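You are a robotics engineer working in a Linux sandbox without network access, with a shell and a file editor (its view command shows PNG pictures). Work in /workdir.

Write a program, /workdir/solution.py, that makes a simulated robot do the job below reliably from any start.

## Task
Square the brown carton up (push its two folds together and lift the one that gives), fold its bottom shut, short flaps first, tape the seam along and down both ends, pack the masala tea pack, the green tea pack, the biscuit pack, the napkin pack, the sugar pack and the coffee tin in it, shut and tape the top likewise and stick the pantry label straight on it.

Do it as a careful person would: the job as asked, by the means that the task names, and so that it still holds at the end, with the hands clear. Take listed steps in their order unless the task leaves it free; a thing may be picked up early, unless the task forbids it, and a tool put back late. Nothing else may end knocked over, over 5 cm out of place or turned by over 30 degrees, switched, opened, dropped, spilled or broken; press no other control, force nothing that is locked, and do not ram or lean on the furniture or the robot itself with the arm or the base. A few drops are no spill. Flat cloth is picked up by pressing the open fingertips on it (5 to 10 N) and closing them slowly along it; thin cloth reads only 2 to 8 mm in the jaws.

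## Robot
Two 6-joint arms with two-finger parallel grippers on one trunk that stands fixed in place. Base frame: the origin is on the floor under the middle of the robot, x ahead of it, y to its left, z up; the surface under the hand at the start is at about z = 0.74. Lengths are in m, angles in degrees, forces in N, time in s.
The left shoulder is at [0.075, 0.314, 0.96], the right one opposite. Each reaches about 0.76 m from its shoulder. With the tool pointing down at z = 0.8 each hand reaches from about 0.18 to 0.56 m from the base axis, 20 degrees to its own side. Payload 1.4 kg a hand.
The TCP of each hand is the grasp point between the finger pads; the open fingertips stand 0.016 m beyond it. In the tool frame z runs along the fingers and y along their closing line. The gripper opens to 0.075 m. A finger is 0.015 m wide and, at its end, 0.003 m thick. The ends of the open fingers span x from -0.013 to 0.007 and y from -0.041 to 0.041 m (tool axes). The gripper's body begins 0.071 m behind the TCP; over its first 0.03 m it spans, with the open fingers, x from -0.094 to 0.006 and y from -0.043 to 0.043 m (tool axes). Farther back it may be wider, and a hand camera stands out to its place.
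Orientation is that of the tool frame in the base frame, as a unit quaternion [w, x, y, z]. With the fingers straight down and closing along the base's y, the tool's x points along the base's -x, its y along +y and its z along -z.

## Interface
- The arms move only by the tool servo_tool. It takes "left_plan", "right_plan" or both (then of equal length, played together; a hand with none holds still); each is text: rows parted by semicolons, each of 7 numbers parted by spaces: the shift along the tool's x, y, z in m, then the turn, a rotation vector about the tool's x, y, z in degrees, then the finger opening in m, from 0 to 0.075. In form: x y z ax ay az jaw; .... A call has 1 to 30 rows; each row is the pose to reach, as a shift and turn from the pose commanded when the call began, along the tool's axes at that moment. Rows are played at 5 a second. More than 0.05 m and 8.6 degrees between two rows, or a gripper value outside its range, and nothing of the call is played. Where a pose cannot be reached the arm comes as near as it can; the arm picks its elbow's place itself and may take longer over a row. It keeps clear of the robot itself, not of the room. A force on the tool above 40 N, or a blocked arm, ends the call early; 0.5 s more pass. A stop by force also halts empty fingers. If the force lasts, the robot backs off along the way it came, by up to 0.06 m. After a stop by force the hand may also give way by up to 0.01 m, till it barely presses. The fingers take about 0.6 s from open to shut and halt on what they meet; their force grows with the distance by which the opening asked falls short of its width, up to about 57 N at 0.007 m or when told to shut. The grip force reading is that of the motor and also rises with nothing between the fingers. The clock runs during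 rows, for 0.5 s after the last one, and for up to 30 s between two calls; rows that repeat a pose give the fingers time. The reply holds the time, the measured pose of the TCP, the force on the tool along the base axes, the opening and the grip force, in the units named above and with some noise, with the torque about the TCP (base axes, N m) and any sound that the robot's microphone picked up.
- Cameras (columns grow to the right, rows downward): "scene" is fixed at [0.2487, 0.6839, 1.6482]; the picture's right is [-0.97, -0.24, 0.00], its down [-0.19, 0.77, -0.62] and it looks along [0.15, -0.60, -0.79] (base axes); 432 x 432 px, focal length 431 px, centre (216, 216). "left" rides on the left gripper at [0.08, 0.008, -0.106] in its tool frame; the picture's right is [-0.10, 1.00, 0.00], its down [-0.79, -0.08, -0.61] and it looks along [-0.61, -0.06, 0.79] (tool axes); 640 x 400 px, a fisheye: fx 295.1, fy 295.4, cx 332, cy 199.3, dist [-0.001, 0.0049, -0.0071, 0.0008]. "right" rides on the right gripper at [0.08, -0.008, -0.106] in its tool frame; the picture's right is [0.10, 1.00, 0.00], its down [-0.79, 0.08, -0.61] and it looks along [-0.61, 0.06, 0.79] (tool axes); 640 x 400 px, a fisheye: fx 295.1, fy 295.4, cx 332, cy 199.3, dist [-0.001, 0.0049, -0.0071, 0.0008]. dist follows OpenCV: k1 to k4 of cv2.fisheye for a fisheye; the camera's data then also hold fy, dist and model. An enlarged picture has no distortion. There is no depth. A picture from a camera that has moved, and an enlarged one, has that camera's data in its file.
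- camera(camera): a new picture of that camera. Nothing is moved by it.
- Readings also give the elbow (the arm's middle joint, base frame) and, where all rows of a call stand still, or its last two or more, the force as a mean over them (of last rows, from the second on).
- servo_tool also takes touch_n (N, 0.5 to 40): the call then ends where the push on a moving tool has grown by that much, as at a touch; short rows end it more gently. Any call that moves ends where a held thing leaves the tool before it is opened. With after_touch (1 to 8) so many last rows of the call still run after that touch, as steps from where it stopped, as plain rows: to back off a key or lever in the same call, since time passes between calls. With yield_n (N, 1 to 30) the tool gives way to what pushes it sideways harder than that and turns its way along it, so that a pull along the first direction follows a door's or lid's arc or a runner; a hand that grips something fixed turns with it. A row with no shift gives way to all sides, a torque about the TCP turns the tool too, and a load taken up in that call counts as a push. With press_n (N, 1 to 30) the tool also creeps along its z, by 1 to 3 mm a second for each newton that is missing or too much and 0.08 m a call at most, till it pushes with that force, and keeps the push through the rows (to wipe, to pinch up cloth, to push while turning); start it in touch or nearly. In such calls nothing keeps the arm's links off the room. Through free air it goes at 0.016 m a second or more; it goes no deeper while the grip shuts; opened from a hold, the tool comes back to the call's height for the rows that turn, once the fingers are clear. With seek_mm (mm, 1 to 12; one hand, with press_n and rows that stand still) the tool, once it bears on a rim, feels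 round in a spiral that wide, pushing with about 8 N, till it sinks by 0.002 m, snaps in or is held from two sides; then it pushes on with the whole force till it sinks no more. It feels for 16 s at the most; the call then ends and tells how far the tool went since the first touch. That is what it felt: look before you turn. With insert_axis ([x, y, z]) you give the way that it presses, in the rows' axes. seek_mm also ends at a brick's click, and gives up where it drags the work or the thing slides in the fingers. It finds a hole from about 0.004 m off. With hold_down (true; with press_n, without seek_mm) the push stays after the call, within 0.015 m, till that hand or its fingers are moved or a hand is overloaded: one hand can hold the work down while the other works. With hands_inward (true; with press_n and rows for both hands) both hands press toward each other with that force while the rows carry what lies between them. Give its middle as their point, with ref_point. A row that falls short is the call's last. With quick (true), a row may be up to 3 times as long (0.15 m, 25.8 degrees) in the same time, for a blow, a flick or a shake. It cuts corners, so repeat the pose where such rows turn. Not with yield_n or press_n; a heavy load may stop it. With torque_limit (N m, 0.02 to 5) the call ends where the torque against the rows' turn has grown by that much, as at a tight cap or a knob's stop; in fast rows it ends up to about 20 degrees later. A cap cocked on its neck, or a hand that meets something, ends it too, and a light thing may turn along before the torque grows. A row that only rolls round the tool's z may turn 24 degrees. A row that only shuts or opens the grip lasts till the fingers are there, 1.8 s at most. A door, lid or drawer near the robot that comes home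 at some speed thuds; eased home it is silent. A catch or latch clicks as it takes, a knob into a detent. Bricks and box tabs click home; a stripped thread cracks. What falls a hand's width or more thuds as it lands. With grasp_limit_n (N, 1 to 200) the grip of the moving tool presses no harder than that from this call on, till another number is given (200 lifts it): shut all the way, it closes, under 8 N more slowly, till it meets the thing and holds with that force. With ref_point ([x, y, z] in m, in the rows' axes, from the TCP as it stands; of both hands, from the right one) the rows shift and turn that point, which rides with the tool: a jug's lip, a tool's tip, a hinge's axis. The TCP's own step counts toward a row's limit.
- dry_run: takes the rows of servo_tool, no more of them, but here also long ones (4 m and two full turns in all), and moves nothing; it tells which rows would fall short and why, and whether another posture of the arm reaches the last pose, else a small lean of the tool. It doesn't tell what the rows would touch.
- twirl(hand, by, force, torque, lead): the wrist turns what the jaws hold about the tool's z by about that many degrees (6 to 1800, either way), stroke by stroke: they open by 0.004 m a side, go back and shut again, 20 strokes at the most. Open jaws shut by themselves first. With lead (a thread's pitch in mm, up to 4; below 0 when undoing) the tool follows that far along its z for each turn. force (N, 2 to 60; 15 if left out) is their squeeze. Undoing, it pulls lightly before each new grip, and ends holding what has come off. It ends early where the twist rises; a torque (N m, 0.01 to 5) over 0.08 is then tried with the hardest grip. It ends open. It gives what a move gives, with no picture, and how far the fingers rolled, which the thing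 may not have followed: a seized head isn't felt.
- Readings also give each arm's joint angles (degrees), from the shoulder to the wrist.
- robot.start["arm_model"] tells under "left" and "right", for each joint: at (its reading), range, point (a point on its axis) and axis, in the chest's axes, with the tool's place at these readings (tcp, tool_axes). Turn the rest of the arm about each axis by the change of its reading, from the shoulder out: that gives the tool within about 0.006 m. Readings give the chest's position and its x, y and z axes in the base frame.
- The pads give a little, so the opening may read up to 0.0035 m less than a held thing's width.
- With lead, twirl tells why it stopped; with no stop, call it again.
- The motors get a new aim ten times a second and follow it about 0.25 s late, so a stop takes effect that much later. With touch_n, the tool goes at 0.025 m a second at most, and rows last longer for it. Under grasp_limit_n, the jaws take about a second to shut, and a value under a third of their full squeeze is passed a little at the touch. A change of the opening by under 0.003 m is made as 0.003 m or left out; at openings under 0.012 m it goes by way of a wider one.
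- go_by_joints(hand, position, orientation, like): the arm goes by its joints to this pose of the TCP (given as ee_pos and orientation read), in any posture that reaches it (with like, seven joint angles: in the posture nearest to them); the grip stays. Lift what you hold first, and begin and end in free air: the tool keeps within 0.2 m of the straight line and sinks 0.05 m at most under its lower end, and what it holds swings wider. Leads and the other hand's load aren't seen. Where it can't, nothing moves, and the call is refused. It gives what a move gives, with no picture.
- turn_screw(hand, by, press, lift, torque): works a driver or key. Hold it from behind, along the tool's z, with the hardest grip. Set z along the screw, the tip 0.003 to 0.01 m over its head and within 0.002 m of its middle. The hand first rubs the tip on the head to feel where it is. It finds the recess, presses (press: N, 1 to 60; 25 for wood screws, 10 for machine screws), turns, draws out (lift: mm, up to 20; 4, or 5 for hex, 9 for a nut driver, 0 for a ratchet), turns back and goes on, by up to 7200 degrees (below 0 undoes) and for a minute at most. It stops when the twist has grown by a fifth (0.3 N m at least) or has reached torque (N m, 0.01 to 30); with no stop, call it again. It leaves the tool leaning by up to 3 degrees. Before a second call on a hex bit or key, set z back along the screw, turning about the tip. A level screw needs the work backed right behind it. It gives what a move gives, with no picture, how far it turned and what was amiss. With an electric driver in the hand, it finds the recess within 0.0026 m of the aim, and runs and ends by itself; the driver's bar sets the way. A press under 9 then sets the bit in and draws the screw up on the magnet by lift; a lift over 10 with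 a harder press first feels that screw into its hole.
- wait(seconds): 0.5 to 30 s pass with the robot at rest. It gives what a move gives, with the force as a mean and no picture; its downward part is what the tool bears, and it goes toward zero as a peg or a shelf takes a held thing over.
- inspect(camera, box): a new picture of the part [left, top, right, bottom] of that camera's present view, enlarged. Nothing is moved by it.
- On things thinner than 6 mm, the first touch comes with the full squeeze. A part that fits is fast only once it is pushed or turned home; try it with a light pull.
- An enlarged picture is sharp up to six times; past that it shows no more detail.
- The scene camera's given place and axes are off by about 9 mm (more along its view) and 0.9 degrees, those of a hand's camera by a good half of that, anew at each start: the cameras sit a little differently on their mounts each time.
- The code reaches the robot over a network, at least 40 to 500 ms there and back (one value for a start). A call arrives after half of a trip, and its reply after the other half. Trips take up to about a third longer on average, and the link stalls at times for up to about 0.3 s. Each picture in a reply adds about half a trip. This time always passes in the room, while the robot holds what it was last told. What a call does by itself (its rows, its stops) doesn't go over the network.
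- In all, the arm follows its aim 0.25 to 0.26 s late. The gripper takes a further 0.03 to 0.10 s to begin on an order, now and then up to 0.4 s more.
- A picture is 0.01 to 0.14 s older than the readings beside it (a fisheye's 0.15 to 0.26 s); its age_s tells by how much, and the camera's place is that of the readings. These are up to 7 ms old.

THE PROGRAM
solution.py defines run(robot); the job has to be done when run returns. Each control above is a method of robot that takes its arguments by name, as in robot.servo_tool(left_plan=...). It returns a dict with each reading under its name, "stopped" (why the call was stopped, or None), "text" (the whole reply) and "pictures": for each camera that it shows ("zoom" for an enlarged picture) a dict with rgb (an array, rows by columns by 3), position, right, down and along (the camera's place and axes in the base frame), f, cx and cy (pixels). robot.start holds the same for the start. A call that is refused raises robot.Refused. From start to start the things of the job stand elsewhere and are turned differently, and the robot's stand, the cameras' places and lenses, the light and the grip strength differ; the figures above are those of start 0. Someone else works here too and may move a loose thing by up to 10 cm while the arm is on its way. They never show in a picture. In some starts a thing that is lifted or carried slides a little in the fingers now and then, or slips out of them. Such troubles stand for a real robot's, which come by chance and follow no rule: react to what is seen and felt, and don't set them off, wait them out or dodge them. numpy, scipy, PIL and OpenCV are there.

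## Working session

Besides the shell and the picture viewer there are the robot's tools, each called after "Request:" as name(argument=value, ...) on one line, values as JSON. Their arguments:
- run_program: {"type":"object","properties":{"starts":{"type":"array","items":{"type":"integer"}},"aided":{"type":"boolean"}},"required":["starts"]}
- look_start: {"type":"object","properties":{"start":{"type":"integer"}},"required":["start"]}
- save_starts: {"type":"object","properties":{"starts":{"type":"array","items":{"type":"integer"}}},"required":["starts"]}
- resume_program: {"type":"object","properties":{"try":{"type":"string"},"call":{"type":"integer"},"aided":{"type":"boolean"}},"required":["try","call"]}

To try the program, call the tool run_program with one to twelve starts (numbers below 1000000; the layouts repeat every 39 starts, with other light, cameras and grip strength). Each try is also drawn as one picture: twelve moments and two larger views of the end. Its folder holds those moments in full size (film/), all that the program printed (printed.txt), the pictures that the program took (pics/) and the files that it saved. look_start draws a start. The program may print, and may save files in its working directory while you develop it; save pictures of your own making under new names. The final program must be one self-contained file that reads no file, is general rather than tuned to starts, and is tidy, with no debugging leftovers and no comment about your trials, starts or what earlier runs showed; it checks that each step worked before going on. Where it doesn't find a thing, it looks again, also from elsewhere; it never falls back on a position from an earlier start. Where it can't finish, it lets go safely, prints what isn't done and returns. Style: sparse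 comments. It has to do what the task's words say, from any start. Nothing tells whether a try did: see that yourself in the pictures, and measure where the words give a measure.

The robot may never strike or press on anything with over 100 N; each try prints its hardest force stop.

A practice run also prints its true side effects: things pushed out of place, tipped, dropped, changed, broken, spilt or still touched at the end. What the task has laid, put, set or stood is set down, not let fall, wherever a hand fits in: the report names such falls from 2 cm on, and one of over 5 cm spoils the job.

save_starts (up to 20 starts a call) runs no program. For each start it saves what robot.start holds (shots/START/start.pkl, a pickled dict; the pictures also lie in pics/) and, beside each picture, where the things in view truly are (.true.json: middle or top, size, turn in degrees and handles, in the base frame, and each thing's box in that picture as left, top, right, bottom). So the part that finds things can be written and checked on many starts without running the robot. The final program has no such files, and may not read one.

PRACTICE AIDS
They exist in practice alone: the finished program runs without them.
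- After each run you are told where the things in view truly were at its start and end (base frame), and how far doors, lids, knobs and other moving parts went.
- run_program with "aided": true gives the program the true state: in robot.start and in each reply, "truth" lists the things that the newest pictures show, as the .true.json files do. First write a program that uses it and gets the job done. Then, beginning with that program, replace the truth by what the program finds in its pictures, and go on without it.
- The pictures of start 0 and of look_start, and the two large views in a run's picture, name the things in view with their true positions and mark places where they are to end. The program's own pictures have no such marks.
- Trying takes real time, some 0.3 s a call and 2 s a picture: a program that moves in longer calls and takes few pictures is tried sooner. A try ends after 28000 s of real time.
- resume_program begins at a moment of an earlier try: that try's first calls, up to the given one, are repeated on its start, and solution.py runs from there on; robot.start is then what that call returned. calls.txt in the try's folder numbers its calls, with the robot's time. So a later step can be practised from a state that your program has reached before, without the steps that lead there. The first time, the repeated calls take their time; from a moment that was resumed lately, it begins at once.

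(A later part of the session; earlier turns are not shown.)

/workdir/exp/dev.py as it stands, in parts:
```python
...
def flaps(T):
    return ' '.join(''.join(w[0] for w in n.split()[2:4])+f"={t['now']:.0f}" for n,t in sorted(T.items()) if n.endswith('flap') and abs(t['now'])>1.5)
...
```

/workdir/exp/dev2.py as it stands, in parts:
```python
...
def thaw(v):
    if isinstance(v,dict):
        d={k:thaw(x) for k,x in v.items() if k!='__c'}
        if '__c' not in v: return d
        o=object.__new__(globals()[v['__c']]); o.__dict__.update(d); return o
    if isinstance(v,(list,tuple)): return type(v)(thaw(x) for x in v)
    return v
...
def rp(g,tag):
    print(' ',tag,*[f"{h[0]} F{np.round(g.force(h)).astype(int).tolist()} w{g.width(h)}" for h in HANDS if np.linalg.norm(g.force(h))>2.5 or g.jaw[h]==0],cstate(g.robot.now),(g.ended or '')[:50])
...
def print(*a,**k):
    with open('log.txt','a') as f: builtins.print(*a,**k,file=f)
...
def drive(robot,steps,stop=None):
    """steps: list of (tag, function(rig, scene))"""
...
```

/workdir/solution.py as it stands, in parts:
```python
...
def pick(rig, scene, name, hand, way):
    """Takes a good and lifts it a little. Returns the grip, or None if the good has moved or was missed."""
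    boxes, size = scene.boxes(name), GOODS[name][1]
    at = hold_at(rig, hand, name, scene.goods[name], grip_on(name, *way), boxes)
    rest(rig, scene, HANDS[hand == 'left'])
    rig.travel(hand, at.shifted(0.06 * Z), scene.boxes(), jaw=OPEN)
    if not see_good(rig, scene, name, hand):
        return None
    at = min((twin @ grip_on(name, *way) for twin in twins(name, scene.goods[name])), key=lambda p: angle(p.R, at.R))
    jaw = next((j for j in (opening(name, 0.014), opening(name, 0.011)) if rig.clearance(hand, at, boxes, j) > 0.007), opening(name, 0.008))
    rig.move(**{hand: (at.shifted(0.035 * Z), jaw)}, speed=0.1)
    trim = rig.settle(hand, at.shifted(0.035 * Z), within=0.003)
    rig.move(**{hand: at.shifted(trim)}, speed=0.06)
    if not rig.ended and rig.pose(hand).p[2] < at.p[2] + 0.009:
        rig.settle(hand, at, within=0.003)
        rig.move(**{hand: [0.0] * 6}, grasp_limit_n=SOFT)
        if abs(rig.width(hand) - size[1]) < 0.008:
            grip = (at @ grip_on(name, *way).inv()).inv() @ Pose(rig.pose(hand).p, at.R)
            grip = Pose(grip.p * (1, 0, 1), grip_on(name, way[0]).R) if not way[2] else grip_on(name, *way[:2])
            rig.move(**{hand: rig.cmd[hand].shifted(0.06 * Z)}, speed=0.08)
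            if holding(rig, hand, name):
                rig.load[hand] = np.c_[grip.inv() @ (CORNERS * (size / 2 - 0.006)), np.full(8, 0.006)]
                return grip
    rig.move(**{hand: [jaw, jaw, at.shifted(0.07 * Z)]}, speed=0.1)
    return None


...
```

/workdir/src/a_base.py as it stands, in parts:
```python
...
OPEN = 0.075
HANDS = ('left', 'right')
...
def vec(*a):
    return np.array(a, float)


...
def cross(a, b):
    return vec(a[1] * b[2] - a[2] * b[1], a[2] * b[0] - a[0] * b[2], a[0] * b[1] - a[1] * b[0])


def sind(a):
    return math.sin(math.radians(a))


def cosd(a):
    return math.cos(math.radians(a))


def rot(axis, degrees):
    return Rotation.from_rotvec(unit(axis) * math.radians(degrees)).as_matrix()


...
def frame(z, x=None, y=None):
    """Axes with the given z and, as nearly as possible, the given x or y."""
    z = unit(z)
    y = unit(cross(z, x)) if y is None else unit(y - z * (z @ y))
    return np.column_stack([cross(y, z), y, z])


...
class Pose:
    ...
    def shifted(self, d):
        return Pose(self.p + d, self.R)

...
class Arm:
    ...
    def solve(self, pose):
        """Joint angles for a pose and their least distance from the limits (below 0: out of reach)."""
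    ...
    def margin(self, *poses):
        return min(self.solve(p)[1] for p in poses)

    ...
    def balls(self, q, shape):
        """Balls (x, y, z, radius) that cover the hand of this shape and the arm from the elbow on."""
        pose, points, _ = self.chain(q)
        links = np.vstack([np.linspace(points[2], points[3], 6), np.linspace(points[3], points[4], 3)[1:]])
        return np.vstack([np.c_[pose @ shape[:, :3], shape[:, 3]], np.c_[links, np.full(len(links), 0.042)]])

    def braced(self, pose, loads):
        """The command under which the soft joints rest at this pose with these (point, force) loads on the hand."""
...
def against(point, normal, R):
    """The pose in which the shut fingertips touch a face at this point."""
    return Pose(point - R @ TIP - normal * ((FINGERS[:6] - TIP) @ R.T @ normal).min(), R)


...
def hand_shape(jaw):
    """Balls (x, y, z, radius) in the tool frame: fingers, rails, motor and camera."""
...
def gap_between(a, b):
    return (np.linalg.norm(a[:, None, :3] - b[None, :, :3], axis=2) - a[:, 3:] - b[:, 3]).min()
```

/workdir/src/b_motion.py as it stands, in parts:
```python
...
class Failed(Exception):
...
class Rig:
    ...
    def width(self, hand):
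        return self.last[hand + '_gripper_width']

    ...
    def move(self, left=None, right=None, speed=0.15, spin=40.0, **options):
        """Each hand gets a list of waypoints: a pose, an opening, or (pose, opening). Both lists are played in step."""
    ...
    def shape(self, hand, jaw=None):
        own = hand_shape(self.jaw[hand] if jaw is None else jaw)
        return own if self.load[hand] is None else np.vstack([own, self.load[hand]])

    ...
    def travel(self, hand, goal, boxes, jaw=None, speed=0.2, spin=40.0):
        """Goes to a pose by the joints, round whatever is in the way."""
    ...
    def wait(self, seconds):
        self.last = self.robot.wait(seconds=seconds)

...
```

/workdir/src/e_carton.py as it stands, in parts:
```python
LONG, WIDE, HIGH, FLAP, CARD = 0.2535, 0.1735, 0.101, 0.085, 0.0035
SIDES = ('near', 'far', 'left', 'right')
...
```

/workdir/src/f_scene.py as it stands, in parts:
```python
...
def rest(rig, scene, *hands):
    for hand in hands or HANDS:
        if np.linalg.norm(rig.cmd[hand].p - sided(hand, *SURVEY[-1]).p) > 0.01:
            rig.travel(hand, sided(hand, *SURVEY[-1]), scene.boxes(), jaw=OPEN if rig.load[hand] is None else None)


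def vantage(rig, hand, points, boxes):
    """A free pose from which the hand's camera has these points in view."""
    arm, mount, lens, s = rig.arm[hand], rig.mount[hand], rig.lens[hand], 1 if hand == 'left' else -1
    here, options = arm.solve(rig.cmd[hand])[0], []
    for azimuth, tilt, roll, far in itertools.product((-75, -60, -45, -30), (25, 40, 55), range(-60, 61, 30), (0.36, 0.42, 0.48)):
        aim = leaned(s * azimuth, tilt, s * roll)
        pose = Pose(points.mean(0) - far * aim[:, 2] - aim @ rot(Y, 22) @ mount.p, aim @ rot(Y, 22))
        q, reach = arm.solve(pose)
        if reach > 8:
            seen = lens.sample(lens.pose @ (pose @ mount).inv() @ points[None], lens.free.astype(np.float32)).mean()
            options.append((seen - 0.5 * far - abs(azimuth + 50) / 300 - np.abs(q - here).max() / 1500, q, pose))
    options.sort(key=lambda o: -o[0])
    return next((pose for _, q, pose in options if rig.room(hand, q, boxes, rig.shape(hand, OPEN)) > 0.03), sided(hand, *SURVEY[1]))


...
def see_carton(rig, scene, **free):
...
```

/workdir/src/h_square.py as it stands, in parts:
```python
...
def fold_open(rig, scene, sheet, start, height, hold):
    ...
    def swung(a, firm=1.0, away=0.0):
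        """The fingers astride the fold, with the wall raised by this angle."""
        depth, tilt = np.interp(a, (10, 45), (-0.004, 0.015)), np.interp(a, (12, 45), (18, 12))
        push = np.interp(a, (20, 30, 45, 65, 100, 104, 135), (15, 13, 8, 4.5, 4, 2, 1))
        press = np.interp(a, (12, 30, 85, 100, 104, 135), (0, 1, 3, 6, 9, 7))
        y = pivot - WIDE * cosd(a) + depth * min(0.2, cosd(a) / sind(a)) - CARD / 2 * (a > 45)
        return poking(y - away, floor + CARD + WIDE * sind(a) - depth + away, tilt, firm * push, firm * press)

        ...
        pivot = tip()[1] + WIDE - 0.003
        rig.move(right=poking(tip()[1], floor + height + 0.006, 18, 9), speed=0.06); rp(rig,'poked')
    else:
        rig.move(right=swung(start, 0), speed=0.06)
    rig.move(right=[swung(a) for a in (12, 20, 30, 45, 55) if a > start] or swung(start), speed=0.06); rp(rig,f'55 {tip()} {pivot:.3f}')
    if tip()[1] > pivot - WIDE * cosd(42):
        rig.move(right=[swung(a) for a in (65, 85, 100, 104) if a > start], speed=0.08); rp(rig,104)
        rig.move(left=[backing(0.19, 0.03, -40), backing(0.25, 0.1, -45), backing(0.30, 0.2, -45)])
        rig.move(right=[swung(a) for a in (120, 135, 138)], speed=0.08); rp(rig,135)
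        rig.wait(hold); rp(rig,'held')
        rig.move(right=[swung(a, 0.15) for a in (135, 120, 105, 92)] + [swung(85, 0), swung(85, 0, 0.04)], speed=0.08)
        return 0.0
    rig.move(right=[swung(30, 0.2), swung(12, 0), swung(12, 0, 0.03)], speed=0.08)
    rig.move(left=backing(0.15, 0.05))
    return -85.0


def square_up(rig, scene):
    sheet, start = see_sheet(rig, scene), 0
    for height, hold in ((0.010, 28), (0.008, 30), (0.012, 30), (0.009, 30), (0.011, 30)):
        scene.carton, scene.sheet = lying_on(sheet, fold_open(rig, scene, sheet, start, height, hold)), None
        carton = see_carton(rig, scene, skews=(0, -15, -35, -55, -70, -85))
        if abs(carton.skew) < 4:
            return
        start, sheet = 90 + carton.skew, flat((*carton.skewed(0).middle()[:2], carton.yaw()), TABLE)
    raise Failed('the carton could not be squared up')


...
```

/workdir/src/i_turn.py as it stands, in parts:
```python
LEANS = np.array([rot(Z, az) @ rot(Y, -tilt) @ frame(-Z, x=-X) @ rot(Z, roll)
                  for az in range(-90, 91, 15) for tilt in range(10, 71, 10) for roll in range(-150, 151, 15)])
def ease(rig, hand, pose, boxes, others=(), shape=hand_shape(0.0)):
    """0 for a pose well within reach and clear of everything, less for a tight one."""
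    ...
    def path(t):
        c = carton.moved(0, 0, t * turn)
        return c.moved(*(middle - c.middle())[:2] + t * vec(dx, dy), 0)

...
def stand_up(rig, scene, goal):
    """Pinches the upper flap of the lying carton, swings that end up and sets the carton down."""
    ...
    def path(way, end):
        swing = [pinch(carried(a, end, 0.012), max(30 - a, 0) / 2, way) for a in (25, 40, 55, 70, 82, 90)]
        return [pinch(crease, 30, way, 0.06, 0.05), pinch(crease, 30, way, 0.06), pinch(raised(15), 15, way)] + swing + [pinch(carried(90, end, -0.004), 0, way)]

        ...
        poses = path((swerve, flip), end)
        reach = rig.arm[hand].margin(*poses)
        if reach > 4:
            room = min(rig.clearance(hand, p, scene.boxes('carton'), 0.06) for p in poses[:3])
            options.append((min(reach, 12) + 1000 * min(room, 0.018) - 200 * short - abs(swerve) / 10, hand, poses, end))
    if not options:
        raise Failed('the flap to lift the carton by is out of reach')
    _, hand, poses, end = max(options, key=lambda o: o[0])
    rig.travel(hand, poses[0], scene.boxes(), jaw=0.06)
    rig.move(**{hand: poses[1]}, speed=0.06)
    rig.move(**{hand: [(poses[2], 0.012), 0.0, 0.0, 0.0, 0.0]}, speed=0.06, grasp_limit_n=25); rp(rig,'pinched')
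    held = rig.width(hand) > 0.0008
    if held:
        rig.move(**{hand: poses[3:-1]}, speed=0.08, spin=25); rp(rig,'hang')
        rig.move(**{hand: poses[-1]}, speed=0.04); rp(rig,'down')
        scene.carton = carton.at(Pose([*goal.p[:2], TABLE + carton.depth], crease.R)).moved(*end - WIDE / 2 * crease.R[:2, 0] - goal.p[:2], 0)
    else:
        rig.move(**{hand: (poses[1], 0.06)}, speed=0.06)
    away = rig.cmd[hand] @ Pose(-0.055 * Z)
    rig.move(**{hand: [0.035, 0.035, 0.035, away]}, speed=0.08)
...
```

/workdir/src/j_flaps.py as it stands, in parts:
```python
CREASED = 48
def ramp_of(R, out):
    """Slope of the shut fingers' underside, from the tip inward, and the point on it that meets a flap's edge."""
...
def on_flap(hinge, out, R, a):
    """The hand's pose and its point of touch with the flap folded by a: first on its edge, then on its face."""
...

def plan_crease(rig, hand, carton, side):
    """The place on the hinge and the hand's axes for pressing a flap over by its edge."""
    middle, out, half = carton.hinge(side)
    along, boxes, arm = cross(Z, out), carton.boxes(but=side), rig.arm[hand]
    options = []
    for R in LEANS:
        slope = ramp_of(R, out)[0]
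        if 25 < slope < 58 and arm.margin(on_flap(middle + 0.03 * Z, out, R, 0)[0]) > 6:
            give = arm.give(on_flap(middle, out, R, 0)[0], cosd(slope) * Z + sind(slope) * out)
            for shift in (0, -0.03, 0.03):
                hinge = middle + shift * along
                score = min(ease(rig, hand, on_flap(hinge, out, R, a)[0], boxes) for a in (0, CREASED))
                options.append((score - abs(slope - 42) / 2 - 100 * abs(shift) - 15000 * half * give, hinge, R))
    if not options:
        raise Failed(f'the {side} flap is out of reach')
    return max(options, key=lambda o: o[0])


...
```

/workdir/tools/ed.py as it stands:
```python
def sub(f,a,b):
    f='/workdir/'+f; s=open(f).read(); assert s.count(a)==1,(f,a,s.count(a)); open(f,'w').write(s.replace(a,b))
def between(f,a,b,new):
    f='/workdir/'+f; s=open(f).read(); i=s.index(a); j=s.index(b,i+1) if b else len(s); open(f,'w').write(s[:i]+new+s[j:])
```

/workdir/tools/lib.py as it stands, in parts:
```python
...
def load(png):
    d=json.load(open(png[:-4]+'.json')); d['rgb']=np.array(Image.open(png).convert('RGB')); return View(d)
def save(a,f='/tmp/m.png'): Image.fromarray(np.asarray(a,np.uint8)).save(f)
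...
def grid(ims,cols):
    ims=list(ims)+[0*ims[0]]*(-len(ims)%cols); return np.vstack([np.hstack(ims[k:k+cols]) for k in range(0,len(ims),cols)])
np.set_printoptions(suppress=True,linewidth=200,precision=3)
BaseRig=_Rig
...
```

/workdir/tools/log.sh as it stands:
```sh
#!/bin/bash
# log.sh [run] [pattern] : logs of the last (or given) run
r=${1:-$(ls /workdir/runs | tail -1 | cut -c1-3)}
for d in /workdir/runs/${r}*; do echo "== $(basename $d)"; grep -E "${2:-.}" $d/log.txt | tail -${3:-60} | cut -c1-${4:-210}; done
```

```bash
cd /workdir && tools/log.sh
```

```text
== 077_start1
label [-18, 0] -0.2 | gun [-6, -2] -0.7 | sheet [-6, -5] 0.7 | mas [-7, -1] -0.2 | gre [-6, -3] -3.3 | bis [-8, -3] -1.0 | cof [-11, -4] -0.0 | sug [-12, -2] 4.0 | nap [-5, -3] 3.2
[stock call 96 t=152 real 119]
t160 c100 see_sheet [0.465, -0.016] -0 err [-7, 6] 0.6 
t189 c121 see_sheet [0.393, -0.005] -0 err [-7, 1] 0.2 
t197 c124 see_good bis False err [-17, -29] -5.0 
t197 c124 pick bis left (-10, 0.0, 0) False w 0.0748 inhand [-5, 3, 75] believed None 
t206 c127 see_good mas True err [-7, 0] -0.5 
t216 c132 pick mas left (0, 0.0, 0) True w 0.0451 inhand [-10, -1, 14] believed [-3, 0, 13] 
t226 c138 put mas True [0.45, 0.23, 0.76] err [-8, 0] 0.0 
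t228 c140 see_good bis False err [-6, -1] -2.2 
t228 c140 pick bis left (20, 0.0, 0) False w 0.0751 inhand [-12, 0, 81] believed None 
t239 c143 see_good bis True err [-5, -3] -0.5 
t249 c148 pick bis left (-10, 0.0, 0) True w 0.0389 inhand [3, 6, 10] believed [-2, 0, 9] 
t288 c167 put bis False [0.58, 0.2, 0.755] err [51, -4] -46.0 
t293 c169 see_good cof True err [-7, 0] -0.0 
t312 c178 see_good cof True err [-5, -1] -0.0 
t312 c178 drag cof left err [-1, -2] -0.0 
t322 c181 see_good sug True err [-8, -2] 4.5 
t339 c192 see_good sug True err [-8, -3] 4.3 
t339 c192 drag sug right err [-7, -7] 3.0 
t341 c194 see_good sug True err [-11, 2] 0.4 
t352 c200 pick sug right (20, 0.0, 0) True w 0.0416 inhand [-12, 6, 15] believed [-4, 0, 12] 
t365 c205 put sug True [0.32, 0.0, 0.768] err [-5, -6] 0.0 
t377 c208 see_good sug True err [-7, -3] -0.6 
t385 c212 pick sug left (20, 0.0, 0) True w 0.0413 inhand [-3, 7, 11] believed [-6, 0, 12] 
t398 c219 put sug True [0.62, 0.23, 0.757] err [-6, -1] 0.0 
[room call 220 t=399 real 260]
t406 c224 see_sheet [0.392, -0.01] -0 err [-8, -4] 0.3 
  poked l F[-1, 2, 6] w0.0 r F[-5, -7, 1] w0.0751 M [0.399, -0.077, 0.748] rv [-1, 0, 0] th 2  
  55 [ 0.0030154  -0.21312273  0.13069176] -0.108 l F[0, 4, 5] w0.0 r F[0, -6, 2] w0.0751 M [0.399, -0.044, 0.808] rv [0, 0, 0] th 48  
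  104 l F[1, 4, 5] w0.0 r F[-2, -1, 12] w0.0742 M [0.399, 0.027, 0.829] rv [1, 0, 0] th 101 lt=2 
  135 l F[0, 0, 0] w0.0 M [0.399, 0.036, 0.804] rv [0, 0, 0] th 135  stopped in row 6 (right hand): the force on the to
  held l F[0, 1, 1] w0.0 M [0.399, 0.036, 0.804] rv [0, 0, 0] th 135  stopped in row 6 (right hand): the force on the to
t480 c248 see_carton q0.91 at [0.39, -0.021, 0.828] yaw -0.1 err [-9, -4, 0] -0.1 skew -0.1/3.6 [0, 0, 0, 0]  
[square call 249 t=483 real 310]
  pinched r F[0, 1, 0] w0.0032 M [0.42, -0.015, 0.852] rv [0, 14, -2] th 91 bb=-12 
  hang r F[-8, -3, -4] w0.003 M [0.415, -0.02, 0.886] rv [-2, 86, -2] th 89 bb=-2 
  down r F[4, 1, 4] w0.003 M [0.413, -0.019, 0.878] rv [-1, 90, -1] th 89  
True
t505 c259 see_carton q0.92 at [0.409, -0.021, 0.876] yaw -0.5 err [-4, 1, 0] -1.4 skew -0.5/-0.8 [0, 0, 0, 0]  
[stands call 260 t=507 real 327]
== 077_start22
label [-13, -5] 0.6 | gun [-12, -4] 0.1 | sheet [-8, 1] -0.8 | mas [-11, -1] 0.1 | gre [-11, -3] -0.3 | bis [-11, 1] -1.6 | cof [-9, -4] 0.0 | sug [-10, -3] -2.2 | nap [-5, -2] -2.2
[stock call 93 t=149 real 121]
t157 c98 see_sheet [0.398, 0.061] -28 err [-12, 0] -0.0 
t184 c118 see_sheet [0.366, 0.032] -7 err [-13, 1] -0.4 
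t208 c136 see_sheet [0.365, 0.027] -3 err [-12, 1] -0.1 
[room call 137 t=210 real 157]
t213 c142 see_sheet [0.365, 0.021] -3 err [-12, -5] 0.2 
  poked l F[-1, 2, 6] w0.0 r F[1, -8, -1] w0.0751 M [0.373, -0.042, 0.748] rv [0, 0, -4] th 2  
  55 [-5.41630158e-05 -2.10911300e-01  1.32418117e-01] -0.104 l F[-2, 2, 5] w0.0 r F[-1, -7, 4] w0.0751 M [0.376, -0.011, 0.808] rv [0, 0, -3] th 49  
  104 l F[-2, 3, 5] w0.0 r F[-1, -2, 14] w0.0747 M [0.38, 0.059, 0.829] rv [1, 0, -3] th 102 lt=2 
  135 l F[-4, -2, 0] w0.0 r F[-2, -5, 14] w0.0747 M [0.381, 0.081, 0.804] rv [0, 0, -3] th 135  
  held l F[-1, -2, 0] w0.0 r F[-2, -4, 15] w0.0747 M [0.381, 0.082, 0.804] rv [0, 0, -3] th 135  
t285 c165 see_carton q0.92 at [0.369, 0.026, 0.828] yaw -4.4 err [-10, 2, 0] -1.4 skew 2.9/3.7 [0, 0, 0, 0]  
[square call 166 t=287 real 202]
  pinched r F[0, 2, 0] w0.0559 M [0.379, 0.023, 0.828] rv [0, 0, -3] th 94  right hand out of reach, approached as far as the 
  hang r F[0, -3, -2] w0.0259 M [0.379, 0.023, 0.828] rv [0, 0, -3] th 94  right hand out of reach, approached as far as the 
  down r F[-1, 3, 1] w0.0 M [0.379, 0.023, 0.828] rv [0, 0, -3] th 94  right hand out of reach, approached as far as the 
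True
t302 c176 see_carton q0.73 at [0.322, 0.02, 0.876] yaw -2.2 err [-57, -4, 47] 0.9 skew 2.7/-3.7 [0, 0, 0, 0]  
[stands call 177 t=304 real 212]
== 077_start26
label [11, 7] 0.3 | gun [20, 7] 0.3 | sheet [14, 3] 1.2 | mas [12, 3] 0.1 | gre [9, 4] 1.8 | bis [10, 5] 0.1 | cof [11, 3] 0.0 | sug [13, 3] -2.1 | nap [18, 7] -7.2
[stock call 100 t=151 real 118]
t156 c102 see_good mas True err [9, 5] 1.2 
t165 c107 pick mas left (0, 0.0, 0) True w 0.0451 inhand [5, -1, 14] believed [-4, 0, 13] 
t174 c112 put mas True [0.44, 0.25, 0.76] err [8, 6] 1.0 
t181 c116 see_sheet [0.437, -0.082] 0 err [13, 4] 1.1 
t209 c137 see_sheet [0.364, -0.066] 2 err [8, 0] 2.8 
t216 c140 see_good cof True err [8, 4] 0.0 
t226 c145 pick cof left (0, 0.0, 0) True w 0.0482 inhand [3, -3, 14] believed [-4, 0, 14] 
t233 c150 put cof True [0.3, 0.22, 0.76] err [8, 3] -0.0 
t236 c152 see_good bis True err [9, 5] 0.6 
t246 c157 pick bis left (-10, 0.0, 0) True w 0.0388 inhand [-5, -10, 9] believed [-2, 0, 9] 
t261 c163 put bis True [0.55, 0.06, 0.755] err [11, 5] 1.0 
t270 c166 see_good sug True err [10, 5] -2.8 
t280 c171 pick sug right (30, 0.0, 0) True w 0.0418 inhand [3, -3, 5] believed [-8, 0, 10] 
t289 c176 put sug True [0.32, 0.0, 0.768] err [9, 3] 1.0 
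t301 c179 see_good sug True err [12, 4] 0.6 
t311 c184 pick sug left (0, 0.0, 0) True w 0.0413 inhand [-9, -11, 12] believed [-5, 0, 10] 
t322 c190 put sug True [0.48, 0.33, 0.757] err [7, 6] 0.0 
[room call 191 t=324 real 217]
t331 c195 see_sheet [0.363, -0.054] 1 err [6, 11] 2.2 
  poked l F[-1, 3, 6] w0.0 r F[0, -7, -1] w0.075 M [0.353, -0.125, 0.749] rv [-1, 0, 0] th 2  
  55 [ 0.00024666 -0.21193428  0.13282478] -0.107 l F[0, 3, 5] w0.0 r F[3, -7, 4] w0.075 M [0.352, -0.093, 0.809] rv [0, 0, 1] th 50  
  104 l F[-2, 4, 5] w0.0 r F[0, -1, 13] w0.0744 M [0.351, -0.023, 0.829] rv [1, 0, 0] th 102 lt=3 
  135 l F[0, 0, -1] w0.0 r F[-2, -5, 15] w0.0746 M [0.352, -0.003, 0.803] rv [0, 0, 1] th 135  
  held l F[1, 0, 0] w0.0 r F[0, -4, 16] w0.0746 M [0.352, -0.003, 0.803] rv [0, 0, 1] th 135  
t402 c218 see_carton q0.92 at [0.365, -0.052, 0.828] yaw -0.0 err [12, 10, 0] 0.1 skew 4.2/3.7 [0, 0, 0, 0]  
  55 [ 0.0015382  -0.10695109  0.15725672] -0.127 l F[-1, 2, 4] w0.0001 M [0.353, -0.053, 0.827] rv [0, 0, 1] th 100  
  104 l F[-1, 1, 4] w0.0001 r F[3, 2, 5] w0.075 M [0.353, -0.04, 0.824] rv [0, 0, 1] th 109  
  135 l F[0, 0, 0] w0.0001 r F[-1, -4, 9] w0.0746 M [0.352, -0.006, 0.803] rv [0, 0, 0] th 135  
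  held l F[0, -1, 0] w0.0001 r F[-1, -4, 10] w0.0746 M [0.352, -0.005, 0.803] rv [0, 0, 0] th 135  
t470 c234 see_carton q0.92 at [0.367, -0.052, 0.828] yaw 0.8 err [13, 8, 0] 0.7 skew 6.0/3.0 [0, 0, 0, 0]  
  55 [ 0.00484996 -0.10091799  0.15649944] -0.127 l F[-2, 1, 4] w0.0 r F[-4, 0, 1] w0.0748 M [0.352, -0.049, 0.827] rv [0, 0, 0] th 100  
  104 l F[-1, 3, 5] w0.0 r F[-2, -1, 4] w0.075 M [0.352, -0.039, 0.825] rv [0, 0, 0] th 107  
  135 l F[0, 0, -1] w0.0 r F[-1, -4, 8] w0.0746 M [0.352, -0.007, 0.803] rv [0, 0, 0] th 135  
  held l F[0, 0, -2] w0.0 r F[0, -3, 9] w0.0746 M [0.352, -0.006, 0.803] rv [0, 0, 0] th 135  
t537 c250 see_carton q0.92 at [0.367, -0.049, 0.828] yaw 1.9 err [14, 13, 0] 2.2 skew 2.5/2.4 [0, 0, 0, 0]  
[square call 251 t=539 real 345]
  pinched l F[1, -1, 0] w0.0034 M [0.379, -0.063, 0.85] rv [0, 13, -2] th 89 bb=-14 
  hang l F[-4, 3, -3] w0.0031 M [0.351, -0.045, 0.884] rv [-3, 87, 0] th 89 bb=-2 
  down l F[3, -3, 3] w0.0031 M [0.349, -0.046, 0.878] rv [-2, 90, 0] th 89  
True
t564 c261 see_carton q0.87 at [0.363, -0.039, 0.876] yaw 2.5 err [13, 9, 0] 0.9 skew -2.7/-1.1 [0, 0, 0, 0]  
[stands call 262 t=566 real 363]
== 077_start9
label [-19, -8] -1.0 | gun [-24, -8] -1.2 | sheet [-17, -10] -0.2 | mas [-9, -5] -1.5 | gre [-7, 0] -1.8 | bis [-1, -2] -3.5 | cof [-12, -11] 0.0 | sug [-6, -5] 1.2 | nap [-10, -9] -0.1
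[stock call 94 t=147 real 124]
t182 c113 see_good nap False err [-10, -7] 0.4 
t182 c113 pick nap left (10, 0.0, 0) False w 0.075 inhand [220, -304, 380] believed None 
t217 c132 see_good nap False err [6, -10] -3.7 
t217 c132 pick nap left (10, 0.0, 0) False w 0.075 inhand [223, -303, 380] believed None 
t223 c134 see_good nap True err [-8, -4] 0.2 
t232 c140 pick nap left (10, 0.0, 0) True w 0.0433 inhand [-9, 8, 13] believed [-3, 0, 12] 
t242 c146 put nap True [0.4, 0.29, 0.753] err [-1, -1] -1.0 
t247 c148 see_good cof True err [-20, -5] 0.0 
t253 c153 pick cof left (30, 0.0, 0) False w 0.075 inhand [16, 17, 78] believed None 
t254 c155 see_good cof True err [-20, -6] 0.0 
t262 c160 pick cof left (30, 0.0, 0) True w 0.0483 inhand [-14, 15, 19] believed [-3, 0, 12] 
t295 c178 put cof False [0.51, 0.15, 0.76] err [-1, 123] -0.0 
t301 c180 see_good cof True err [-14, -4] 0.0 
t310 c186 pick cof left (0, 0.0, 0) True w 0.0479 inhand [-8, -10, 13] believed [-2, 0, 12] 
t319 c191 put cof True [0.5, 0.15, 0.76] err [-8, -8] -0.0 
t360 c213 see_sheet [0.249, -0.071] 4 err [-18, -8] -0.2 
t389 c233 see_sheet [0.36, -0.052] -7 err [-15, -8] -0.4 
t394 c236 see_good sug True err [-5, -6] -1.2 
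t403 c241 pick sug left (0, 0.0, 0) True w 0.0412 inhand [-10, 4, 11] believed [-4, 0, 10] 
t410 c246 put sug True [0.38, 0.37, 0.757] err [-3, -5] -2.0 
t413 c248 see_good mas True err [-8, -6] 0.4 
t422 c253 pick mas left (0, 0.0, 0) True w 0.0452 inhand [-9, 6, 12] believed [-3, 0, 12] 
t430 c259 put mas True [0.5, 0.36, 0.76] err [-4, -6] 0.0 
[room call 260 t=432 real 294]
t438 c264 see_sheet [0.358, -0.049] -7 err [-17, -4] -0.2 
  poked l F[-2, 3, 6] w0.0 r F[-3, -8, -1] w0.075 M [0.365, -0.114, 0.749] rv [0, 0, -6] th 2  
  55 [ 0.00032252 -0.214885    0.13460601] -0.109 l F[-2, 4, 6] w0.0 r F[0, -8, 4] w0.075 M [0.369, -0.081, 0.809] rv [0, 0, -6] th 50  
  104 l F[-1, 3, 4] w0.0 r F[-3, -3, 12] w0.0749 M [0.376, -0.011, 0.829] rv [1, 0, -6] th 102 lt=2 
  135 l F[-1, -1, -1] w0.0 r F[-2, -4, 14] w0.075 M [0.379, 0.005, 0.804] rv [0, 0, -6] th 135  
  held l F[0, -1, -1] w0.0 r F[-1, -4, 15] w0.075 M [0.379, 0.005, 0.804] rv [0, 0, -6] th 135  
t506 c287 see_carton q0.94 at [0.358, -0.051, 0.828] yaw -7.5 err [-16, -1, 0] -1.3 skew 1.2/3.7 [0, 0, 0, 0]  
[square call 288 t=508 real 343]
  pinched r F[0, 1, 1] w0.0521 M [0.375, -0.05, 0.828] rv [0, 0, -6] th 94  right hand out of reach, approached as far as the 
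  hang r F[1, -3, -1] w0.0239 M [0.375, -0.05, 0.828] rv [0, 0, -6] th 94  right hand out of reach, approached as far as the 
  down r F[-1, 1, 1] w0.008 M [0.375, -0.05, 0.828] rv [0, 0, -6] th 94  right hand out of reach, approached as far as the 
True
t523 c298 see_carton q0.71 at [0.313, -0.034, 0.876] yaw -7.9 err [-62, 16, 47] -1.9 skew -4.9/-3.7 [0, 0, 0, 0]  right hand out of reach, approached as far as the arm can: r
[stands call 299 t=525 real 356]
```

```bash
cd /workdir && ls runs/077_start22 | head -30; grep -n "reach" runs/077_start22/calls.txt | head -3 | cut -c1-500; sed -n 166,172p runs/077_start22/calls.txt | cut -c1-200; python3 - <<'E'
import sys; sys.path.insert(0,'tools')
from lib import *
import builtins; print=builtins.print
for r in ('077_start22','077_start9'):
    g,S=thaw(pickle.load(open(f'runs/{r}/mark_stands.pkl','rb'))[2]); print(g.ended, g.arm['right'].zero, g.arm['right'].stand)
ims=[np.array(Image.open(f).convert('RGB')) for f in sorted(glob.glob('runs/077_start1/pics/*.png'))[-3:-1]]
save(grid(ims,2))
E
sed -i 's/^np.set_printoptions/import builtins; print=builtins.print\nnp.set_printoptions/' tools/lib.py
```

```text
calls.txt
carton_0165.pkl
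carton_0176.pkl
film
film.png
log.txt
mark_room.pkl
mark_square.pkl
mark_stands.pkl
mark_stock.pkl
marks.txt
pics
printed.txt
solution.py
stock.pkl
166 286.7 s wait
167 288.4 s servo_tool
168 289.3 s servo_tool
169 290.7 s servo_tool
170 292.1 s servo_tool
171 293.2 s servo_tool
172 295.5 s servo_tool
None [ 0.431 -0.51  -0.045  3.726  1.469 -1.343] [0.0083, -0.0021, -0.0048] x[1.0, 0.0, 0.01] z[-0.01, 0.0, 1.0]
right hand out of reach, approached as far as the arm can: row 1 (row 1: the arm would meet the other arm; short by 0.038 m and 5.0 degrees) [-0.886 -0.062 -0.162  5.363  0.162 -1.723] [0.0072, -0.003, -0.0021] x[1.0, -0.0, 0.0] z[-0.0, 0.0, 1.0]
```

View /tmp/m.png

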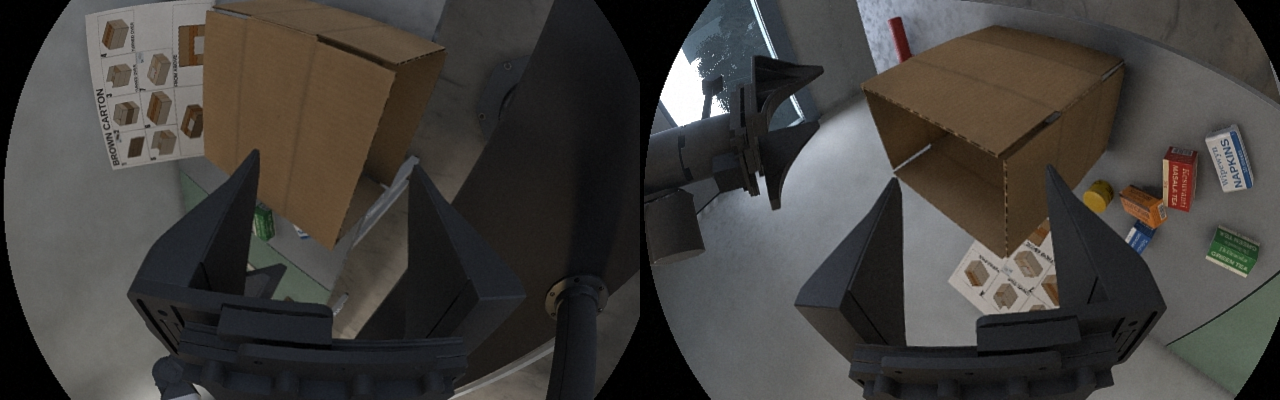

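```bash
cd /workdir
python3 - <<'E'
import sys; sys.path.insert(0,'tools')
from ed import *
sub('src/h_square.py',"[swung(a) for a in (120, 135, 138)]","[swung(a) for a in (120, 134)]")
sub('src/h_square.py',"for a in (135, 120, 105, 92)]","for a in (132, 120, 105, 92)]")
sub('src/h_square.py',"(0, 1, 3, 6, 9, 7))","(0, 1, 3, 6, 8, 5))")
sub('src/h_square.py',"if abs(carton.skew) < 4:","if carton.skew > -4:")
sub('src/h_square.py',"(0.010, 28)","(0.010, 30)")
sub('src/i_turn.py',"    rig.travel(hand, poses[0], scene.boxes(), jaw=0.06)\n","    rest(rig, scene, HANDS[hand == 'left'])\n    rig.travel(hand, poses[0], scene.boxes(), jaw=0.06)\n")
sub('src/i_turn.py',"held = rig.width(hand) > 0.0008","held = 0.0008 < rig.width(hand) < 0.007")
between('src/j_flaps.py','def plan_crease',None,'''def plan_crease(rig, scene, hand, side):
    """The place on the hinge and the hand's axes for pressing a flap over by its edge."""
    middle, out, half = scene.carton.hinge(side)
    along, boxes, arm = cross(Z, out), scene.boxes('carton') + scene.carton.boxes(but=side), rig.arm[hand]
    options = []
    for R in LEANS:
        slope = ramp_of(R, out)[0]
        if 25 < slope < 58 and arm.margin(on_flap(middle + 0.03 * Z, out, R, 0)[0]) > 6:
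            give = arm.give(on_flap(middle, out, R, 0)[0], cosd(slope) * Z + sind(slope) * out)
            for shift in (0, -0.03, 0.03):
                hinge = middle + shift * along
                score = min(ease(rig, hand, on_flap(hinge, out, R, a)[0], boxes) for a in (0, CREASED))
                options.append((score - abs(slope - 42) / 2 - 100 * abs(shift) - 15000 * half * give, hinge, R))
    if not options:
        raise Failed(f'the {side} flap is out of reach')
    return max(options, key=lambda o: o[0])


def plan_stop(rig, scene, hand, side, aim, others):
    """A pose in which the hand backs this wall, as nearly opposite the aim as may be."""
    middle, out, half = scene.carton.hinge(side)
    along, boxes = cross(Z, out), scene.boxes()
    wanted = (aim - middle) @ along
    options = []
    for shift in np.clip(wanted + vec(0, -0.03, 0.03, -0.06, 0.06), 0.025 - half, half - 0.025):
        point = middle + shift * along - 0.022 * Z + CARD / 2 * out
        for R in LEANS[LEANS[:, :, 2] @ out < 0.1][::2]:
            pose = against(point, out, R)
            options.append((ease(rig, hand, pose, boxes, others) - 150 * abs(shift - wanted) - 3 * R[2, 2], pose, point))
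    return max(options, key=lambda o: o[0])


def crease_flap(rig, scene, side, hand):
    """One hand breaks the flap's crease by pressing on its edge while the other backs the opposite wall."""
    other, carton = HANDS[hand == 'left'], scene.carton
    score, hinge, R = plan_crease(rig, scene, hand, side)
    _, out, half = carton.hinge(side)
    slope = ramp_of(R, out)[0]

    def at(a, moment=0.0, lift=0.0):
        pose, touch = on_flap(hinge + lift * Z, out, R, a)
        lean = slope - np.interp(a, (15, CREASED), (3, 15))
        force = 2 * half * moment / (FLAP * sind(lean + a)) * (cosd(lean) * Z + sind(lean) * out)
        return rig.arm[hand].braced(pose, [(touch, force)]), force @ out

    pusher = [rig.arm[hand].balls(rig.arm[hand].solve(at(a)[0])[0], hand_shape(0.0)) for a in (0, CREASED)]
    s2, stop, point = plan_stop(rig, scene, other, SIDES[SIDES.index(side) ^ 1], hinge, pusher)
    print('fold', side, round(score), Pose(hinge, R), round(slope), 'stop', round(s2), stop)
    meet(rig, scene, {other: stop.shifted(-0.02 * out), hand: at(0, lift=0.03)[0]})
    rig.move(**{hand: at(0)[0], other: stop}, speed=0.06)
    for a, moment in ((0, 1.0), (12, 2.8), (30, 2.6), (CREASED, 2.0)):
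        pose, push = at(a, moment)
        rig.move(**{hand: pose, other: rig.arm[other].braced(stop, [(point, -max(push - 2.0, 0) * out)])}, speed=0.06)
    rp(rig,side)
    rig.move(**{hand: [at(30)[0], at(10, lift=0.035)[0]], other: [stop, stop.shifted(-0.02 * out)]}, speed=0.08)
    carton.flaps[side] = CREASED / 2


def leaning(carton, hand, tilt, lean):
    """Fingers closing across the carton, the hand tilted to its own side and leaning toward the robot."""
    s = 1 if hand == 'left' else -1
    return carton.pose.R @ rot(Y, -lean) @ rot(X, -s * tilt) @ frame(-Z, x=s * Y)


def press_flaps(rig, scene, sides, end, hold):
    """Both hands press a pair of creased flaps down and keep them there till the folds have set."""
    carton = scene.carton

    def at(hand, a, moment=0.0, lift=0.0):
        side = sides[hand == 'right']
        middle, out, half = carton.hinge(side)
        short = side in ('left', 'right')
        middle = middle + (0 if short else 0.045 if hand == 'left' else -0.045) * carton.pose.R[:, 1]
        up, face = cosd(a) * Z - sind(a) * out, sind(a) * Z + cosd(a) * out
        touch = middle + 0.064 * up + CARD / 2 * face + lift * Z
        pose = against(touch, face, leaning(carton, hand, 30 if short else 42, 12))
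        return rig.arm[hand].braced(pose, [(touch, 2 * half * moment / 0.064 * face)])

    def both(*steps, speed=0.06):
        return rig.move(**{h: [at(h, *step) for step in steps] for h in HANDS}, speed=speed)

    first = max(min(carton.flaps[side] for side in sides) - 24, 0)
    meet(rig, scene, {h: at(h, first, 0, 0.01) for h in HANDS})
    both(*[(a, np.interp(a, (25, 60), (0.3, 1.5))) for a in [a for a in (25, 45, 65, 90, 115) if first < a < end] + [end]])
    for _ in range(hold//30): rig.wait(30)
    rp(rig,f'held {end} {hold} lag {[round(1000*(rig.pose(h).p-at(h,end).p)[2]) for h in HANDS]}')
    both((end - 25,), (end - 50,), (45, 0, 0.01), (30, 0, 0.04), speed=0.08); rp(rig,'rest')
    carton.flaps.update(dict.fromkeys(sides, end - 45))
''')
sub('src/f_scene.py','def vantage','''def meet(rig, scene, goals, jaw=0.0):
    """Both hands go to their poses, the first after the second has made way."""
    first, second = goals
    arm = rig.arm[first]
    if gap_between(arm.balls(arm.solve(goals[first])[0], rig.shape(first, OPEN)), rig.balls[second]) < 0.05:
        rest(rig, scene, second)
    for hand, goal in goals.items():
        rig.travel(hand, goal, scene.boxes(), jaw=jaw)


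def vantage''')
E
cat > exp/e41.py <<'E'
def up(g,S):
    print(stand_up(g,S,S.bench)); see_carton(g,S,skews=(0,))
def cr(g,S):
    for side in ('left','right'):
        crease_flap(g,S,side,side); see_carton(g,S,flaps=('left','right'))
def creep(g,S):
    for end,hold in ((110,30),(110,90),(130,30),(130,90)): press_flaps(g,S,('left','right'),end,hold)
    see_carton(g,S,flaps=('left','right'))
def longs(g,S):
    for side,h in (('near','left'),('far','right')):
        crease_flap(g,S,side,h); see_carton(g,S,flaps=('near','far'))
    press_flaps(g,S,('near','far'),94,60); see_carton(g,S,flaps=('near','far'))
def run(robot):
    drive(robot,[('room',make_room),('square',square_up),('stands',up),('creased',cr),('creep',creep),('longs',longs)])
E
./mk.sh exp/e41.py
```

```text
(no output)
```

Request:
resume_program(try="077_start22", call=166, aided=true)

```text
start 22: the program ran to its end; ended at 818 s after 103 calls; force stops 0; side effects: none; picture: runs/078_start22/film.png
truly, at the start (base frame, m): masala tea pack middle [0.262, 0.278, 0.76], turned 20.0 degrees; brown carton inside top [0.37, 0.083, 0.828], turned -118.0 degrees; green tea pack middle [0.305, 0.399, 0.76], turned -102.0 degrees; biscuit pack middle [0.47, 0.269, 0.755], turned 77.0 degrees; napkin pack middle [0.578, 0.314, 0.753], turned 2.0 degrees; sugar pack middle [0.415, 0.375, 0.757], turned -99.0 degrees; coffee tin middle [0.554, 0.389, 0.76], turned 28.0 degrees; pantry label middle [0.66, -0.217, 0.815], turned -95.0 degrees; brown carton back bottom flap middle [0.248, -0.045, 0.752], turned to 0.0 degrees (shut 90.0, open 0.0); brown carton back wall middle [0.331, -0.088, 0.752], turned to 178.0 degrees (shut 90.0, open 0.0); brown carton front bottom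 flap middle [0.327, 0.106, 0.742], turned to 0.0 degrees (shut 90.0, open 0.0); brown carton left bottom flap middle [0.349, 0.139, 0.749], turned to 0.0 degrees (shut 90.0, open 0.0); brown carton back top flap middle [0.414, -0.132, 0.752], turned to 0.0 degrees (shut 90.0, open 0.0); brown carton left wall middle [0.429, 0.097, 0.749], turned to 2.0 degrees (shut 90.0, open 0.0); brown carton front top flap middle [0.493, 0.018, 0.742], turned to 0.0 degrees (shut 90.0, open 0.0); brown carton left top flap middle [0.508, 0.056, 0.749], turned to 0.0 degrees (shut 90.0, open 0.0)
truly, at the end (base frame, m): brown carton middle [0.323, -0.002, 0.876], turned -113.0 degrees; masala tea pack middle [0.262, 0.278, 0.76], turned 20.0 degrees; brown carton inside top [0.403, -0.036, 0.921], turned -113.0 degrees; green tea pack middle [0.305, 0.399, 0.76], turned -102.0 degrees; biscuit pack middle [0.47, 0.269, 0.755], turned 77.0 degrees; napkin pack middle [0.578, 0.314, 0.753], turned 2.0 degrees; sugar pack middle [0.415, 0.375, 0.757], turned -99.0 degrees; coffee tin middle [0.554, 0.389, 0.76], turned 28.0 degrees; pantry label middle [0.66, -0.217, 0.815], turned -95.0 degrees; brown carton front bottom flap middle [0.331, -0.005, 0.97], turned to 10.9 degrees (shut 90.0, open 0.0); brown carton right bottom flap middle [0.37, -0.111, 0.927], turned to 85.2 degrees (shut 90.0, open 0.0); brown carton left bottom flap middle [0.438, 0.042, 0.925], turned to 88.0 degrees (shut 90.0, open 0.0); brown carton right wall middle [0.354, -0.151, 0.876], turned to 91.2 degrees (shut 90.0, open 0.0); brown carton left wall middle [0.454, 0.082, 0.876], turned to 91.2 degrees (shut 90.0, open 0.0); brown carton back bottom flap middle [0.458, -0.055, 0.959], turned to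 41.8 degrees (shut 90.0, open 0.0); brown carton front top flap middle [0.323, -0.002, 0.783], turned to 0.1 degrees (shut 90.0, open 0.0)
truly, parts that move: brown carton back bottom flap turns from 90 (shut) to 0 (open) degrees: 0 at the start, -14.3 to 72.1 on the way, 41.8 at the end; brown carton back wall turns from 90 (shut) to 0 (open) degrees: 178 at the start, 45 to 178 on the way, 88.8 at the end; brown carton front bottom flap turns from 90 (shut) to 0 (open) degrees: 0 at the start, -1.4 to 27.3 on the way, 10.9 at the end; brown carton left bottom flap turns from 90 (shut) to 0 (open) degrees: 0 at the start, 0 to 136.7 on the way, 88 at the end; brown carton back top flap turns from 90 (shut) to 0 (open) degrees: 0 at the start, 0 to 6.2 on the way, 1.8 at the end; brown carton left wall turns from 90 (shut) to 0 (open) degrees: 2 at the start, 2 to 135 on the way, 91.2 at the end; brown carton front top flap turns from 90 (shut) to 0 (open) degrees: 0 at the start, -0.4 to 5 on the way, 0.1 at the end; brown carton left top flap turns from 90 (shut) to 0 (open) degrees: 0 at the start, 0 to 2.3 on the way, 0.7 at the end
ok longs
```

```bash
cd /workdir && tools/log.sh
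```

```text
== 078_start22
resume (np.float64(0.00010000000000001674), '077_start22', 'square')
  pinched r F[0, 0, 0] w0.003 M [0.403, 0.022, 0.849] rv [1, 13, -7] th 88 bb=-14 ft=5 
  hang r F[-2, 0, -2] w0.003 M [0.368, -0.032, 0.887] rv [2, 86, -5] th 87 bb=-4 
  down r F[4, 2, 2] w0.003 M [0.366, -0.031, 0.88] rv [2, 90, -5] th 87  
True
t320 c178 see_carton q0.92 at [0.354, -0.029, 0.876] yaw -7.3 err [-12, 4, 0] -2.4 skew -4.0/-2.9 [0, 0, 0, 0]  
[stands call 179 t=321 real 20]
fold left -6 [0.3702, 0.0966, 0.926] x[-0.73, 0.15, -0.66] z[0.66, 0.38, -0.64] 42 stop 2 [0.3122, -0.1674, 0.9172] x[-0.56, 0.76, 0.32] z[0.32, 0.56, -0.77]
  left l F[-1, 5, 2] w0.0 r F[0, 0, 1] w0.0 M [0.366, -0.03, 0.876] rv [4, 90, -4] th 86 lb=45 
t344 c191 see_carton q0.93 at [0.355, -0.033, 0.876] yaw -4.5 err [-11, -3, 0] 0.5 skew -4.0/-3.8 [0, 0, 22, 5] lb=20 
fold right -6 [0.3456, -0.1593, 0.926] x[-0.27, -0.96, 0.09] z[0.3, -0.17, -0.94] 41 stop 3 [0.3829, 0.1073, 0.9192] x[-0.5, -0.75, 0.43] z[0.0, -0.5, -0.87]
  right l F[2, 0, 1] w0.0 r F[-2, -2, 2] w0.0 M [0.367, -0.029, 0.876] rv [4, 90, -4] th 86 lb=20 rb=46 
t372 c203 see_carton q0.93 at [0.356, -0.03, 0.876] yaw -5.7 err [-11, -2, 0] -0.8 skew -4.0/-4.2 [0, 0, 24, 21] lb=20 rb=20 
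[creased call 204 t=374 real 53]
  held 110 30 lag [0, -2] l F[-1, -1, 4] w0.0 r F[0, 0, 3] w0.0 M [0.369, -0.029, 0.875] rv [4, 90, -4] th 88 bb=-3 lb=109 rb=110 
  rest l F[-1, 0, -2] w0.0 r F[-2, 0, -3] w0.0 M [0.37, -0.029, 0.875] rv [4, 90, -4] th 88 bb=-3 lb=65 rb=66 
  held 110 90 lag [-3, -7] l F[0, -1, 3] w0.0 r F[-1, 0, 2] w0.0 M [0.37, -0.029, 0.875] rv [4, 90, -4] th 88 bb=-3 lb=113 rb=116 
  rest l F[-1, 1, -3] w0.0 r F[0, 0, -3] w0.0 M [0.37, -0.029, 0.875] rv [4, 90, -4] th 88 bb=-3 lb=68 rb=70 
  held 130 30 lag [-2, -5] l F[0, -2, 2] w0.0 r F[0, 2, 3] w0.0 M [0.37, -0.029, 0.876] rv [4, 90, -4] th 88 lb=134 rb=136 
  rest l F[-3, 1, -2] w0.0 r F[0, 0, -3] w0.0 M [0.37, -0.029, 0.875] rv [4, 90, -4] th 88 bb=-3 lb=81 rb=82 
  held 130 90 lag [-4, -7] l F[1, -2, 2] w0.0 r F[0, 2, 2] w0.0 M [0.37, -0.029, 0.876] rv [4, 90, -4] th 88 lb=137 rb=138 
  rest l F[-1, -1, -2] w0.0 r F[-2, 0, -1] w0.0 M [0.37, -0.029, 0.875] rv [4, 90, -4] th 88 bb=-3 lb=83 rb=84 
t669 c232 see_carton q0.93 at [0.358, -0.025, 0.876] yaw -6.0 err [-11, 4, 0] -0.5 skew -4.0/-2.3 [0, 0, 85, 84] bb=-3 lb=83 rb=84 
[creep call 233 t=671 real 226]
fold near -8 [0.2731, -0.0103, 0.926] x[-0.97, 0.13, -0.22] z[0.0, -0.87, -0.5] 42 stop -17 [0.4543, -0.0344, 0.9193] x[-0.97, 0.24, 0.09] z[0.0, 0.34, -0.94]
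  near l F[-8, -2, 7] w0.0 r F[4, 1, 2] w0.0 M [0.383, -0.025, 0.875] rv [8, 90, -8] th 90 bt=6 fb=27 lb=85 rb=84 
t697 c246 see_carton q0.94 at [0.368, -0.033, 0.876] yaw -8.5 err [-13, -2, 0] 0.4 skew -4.0/0.4 [11, 1, 85, 84] fb=11 lb=83 rb=84 
fold far -11 [0.4525, -0.0516, 0.926] x[-0.31, -0.94, 0.17] z[0.56, -0.32, -0.77] 42 stop 2 [0.2656, -0.0173, 0.9149] x[-0.12, 0.88, -0.45] z[0.56, -0.32, -0.77]
  far l F[-2, -2, 2] w0.0 r F[3, -7, 8] w0.0 M [0.375, -0.029, 0.875] rv [7, 90, -7] th 90 bb=25 fb=11 ft=3 lb=84 rb=84 
t730 c258 see_carton q0.94 at [0.364, -0.036, 0.876] yaw -7.8 err [-11, -6, 0] 0.7 skew -4.0/-0.9 [11, 11, 85, 84] bb=10 fb=11 lb=83 rb=83 
  held 94 60 lag [11, 17] l F[-6, 3, 16] w0.0 r F[3, 0, 6] w0.0 M [0.405, -0.035, 0.873] rv [14, 89, -14] th 90 bb=72 fb=13 lb=89 rb=89 
  rest l F[1, 0, 0] w0.0 r F[3, 1, 1] w0.0 M [0.404, -0.034, 0.875] rv [18, 89, -18] th 91 bb=42 fb=11 lb=88 rb=85 
t816 c268 see_carton q0.94 at [0.392, -0.033, 0.876] yaw -25.4 err [-12, 2, 0] -2.1 skew -4.0/1.2 [11, 43, 85, 84] bb=42 fb=11 lb=88 rb=85 
[longs call 269 t=818 real 314]
```

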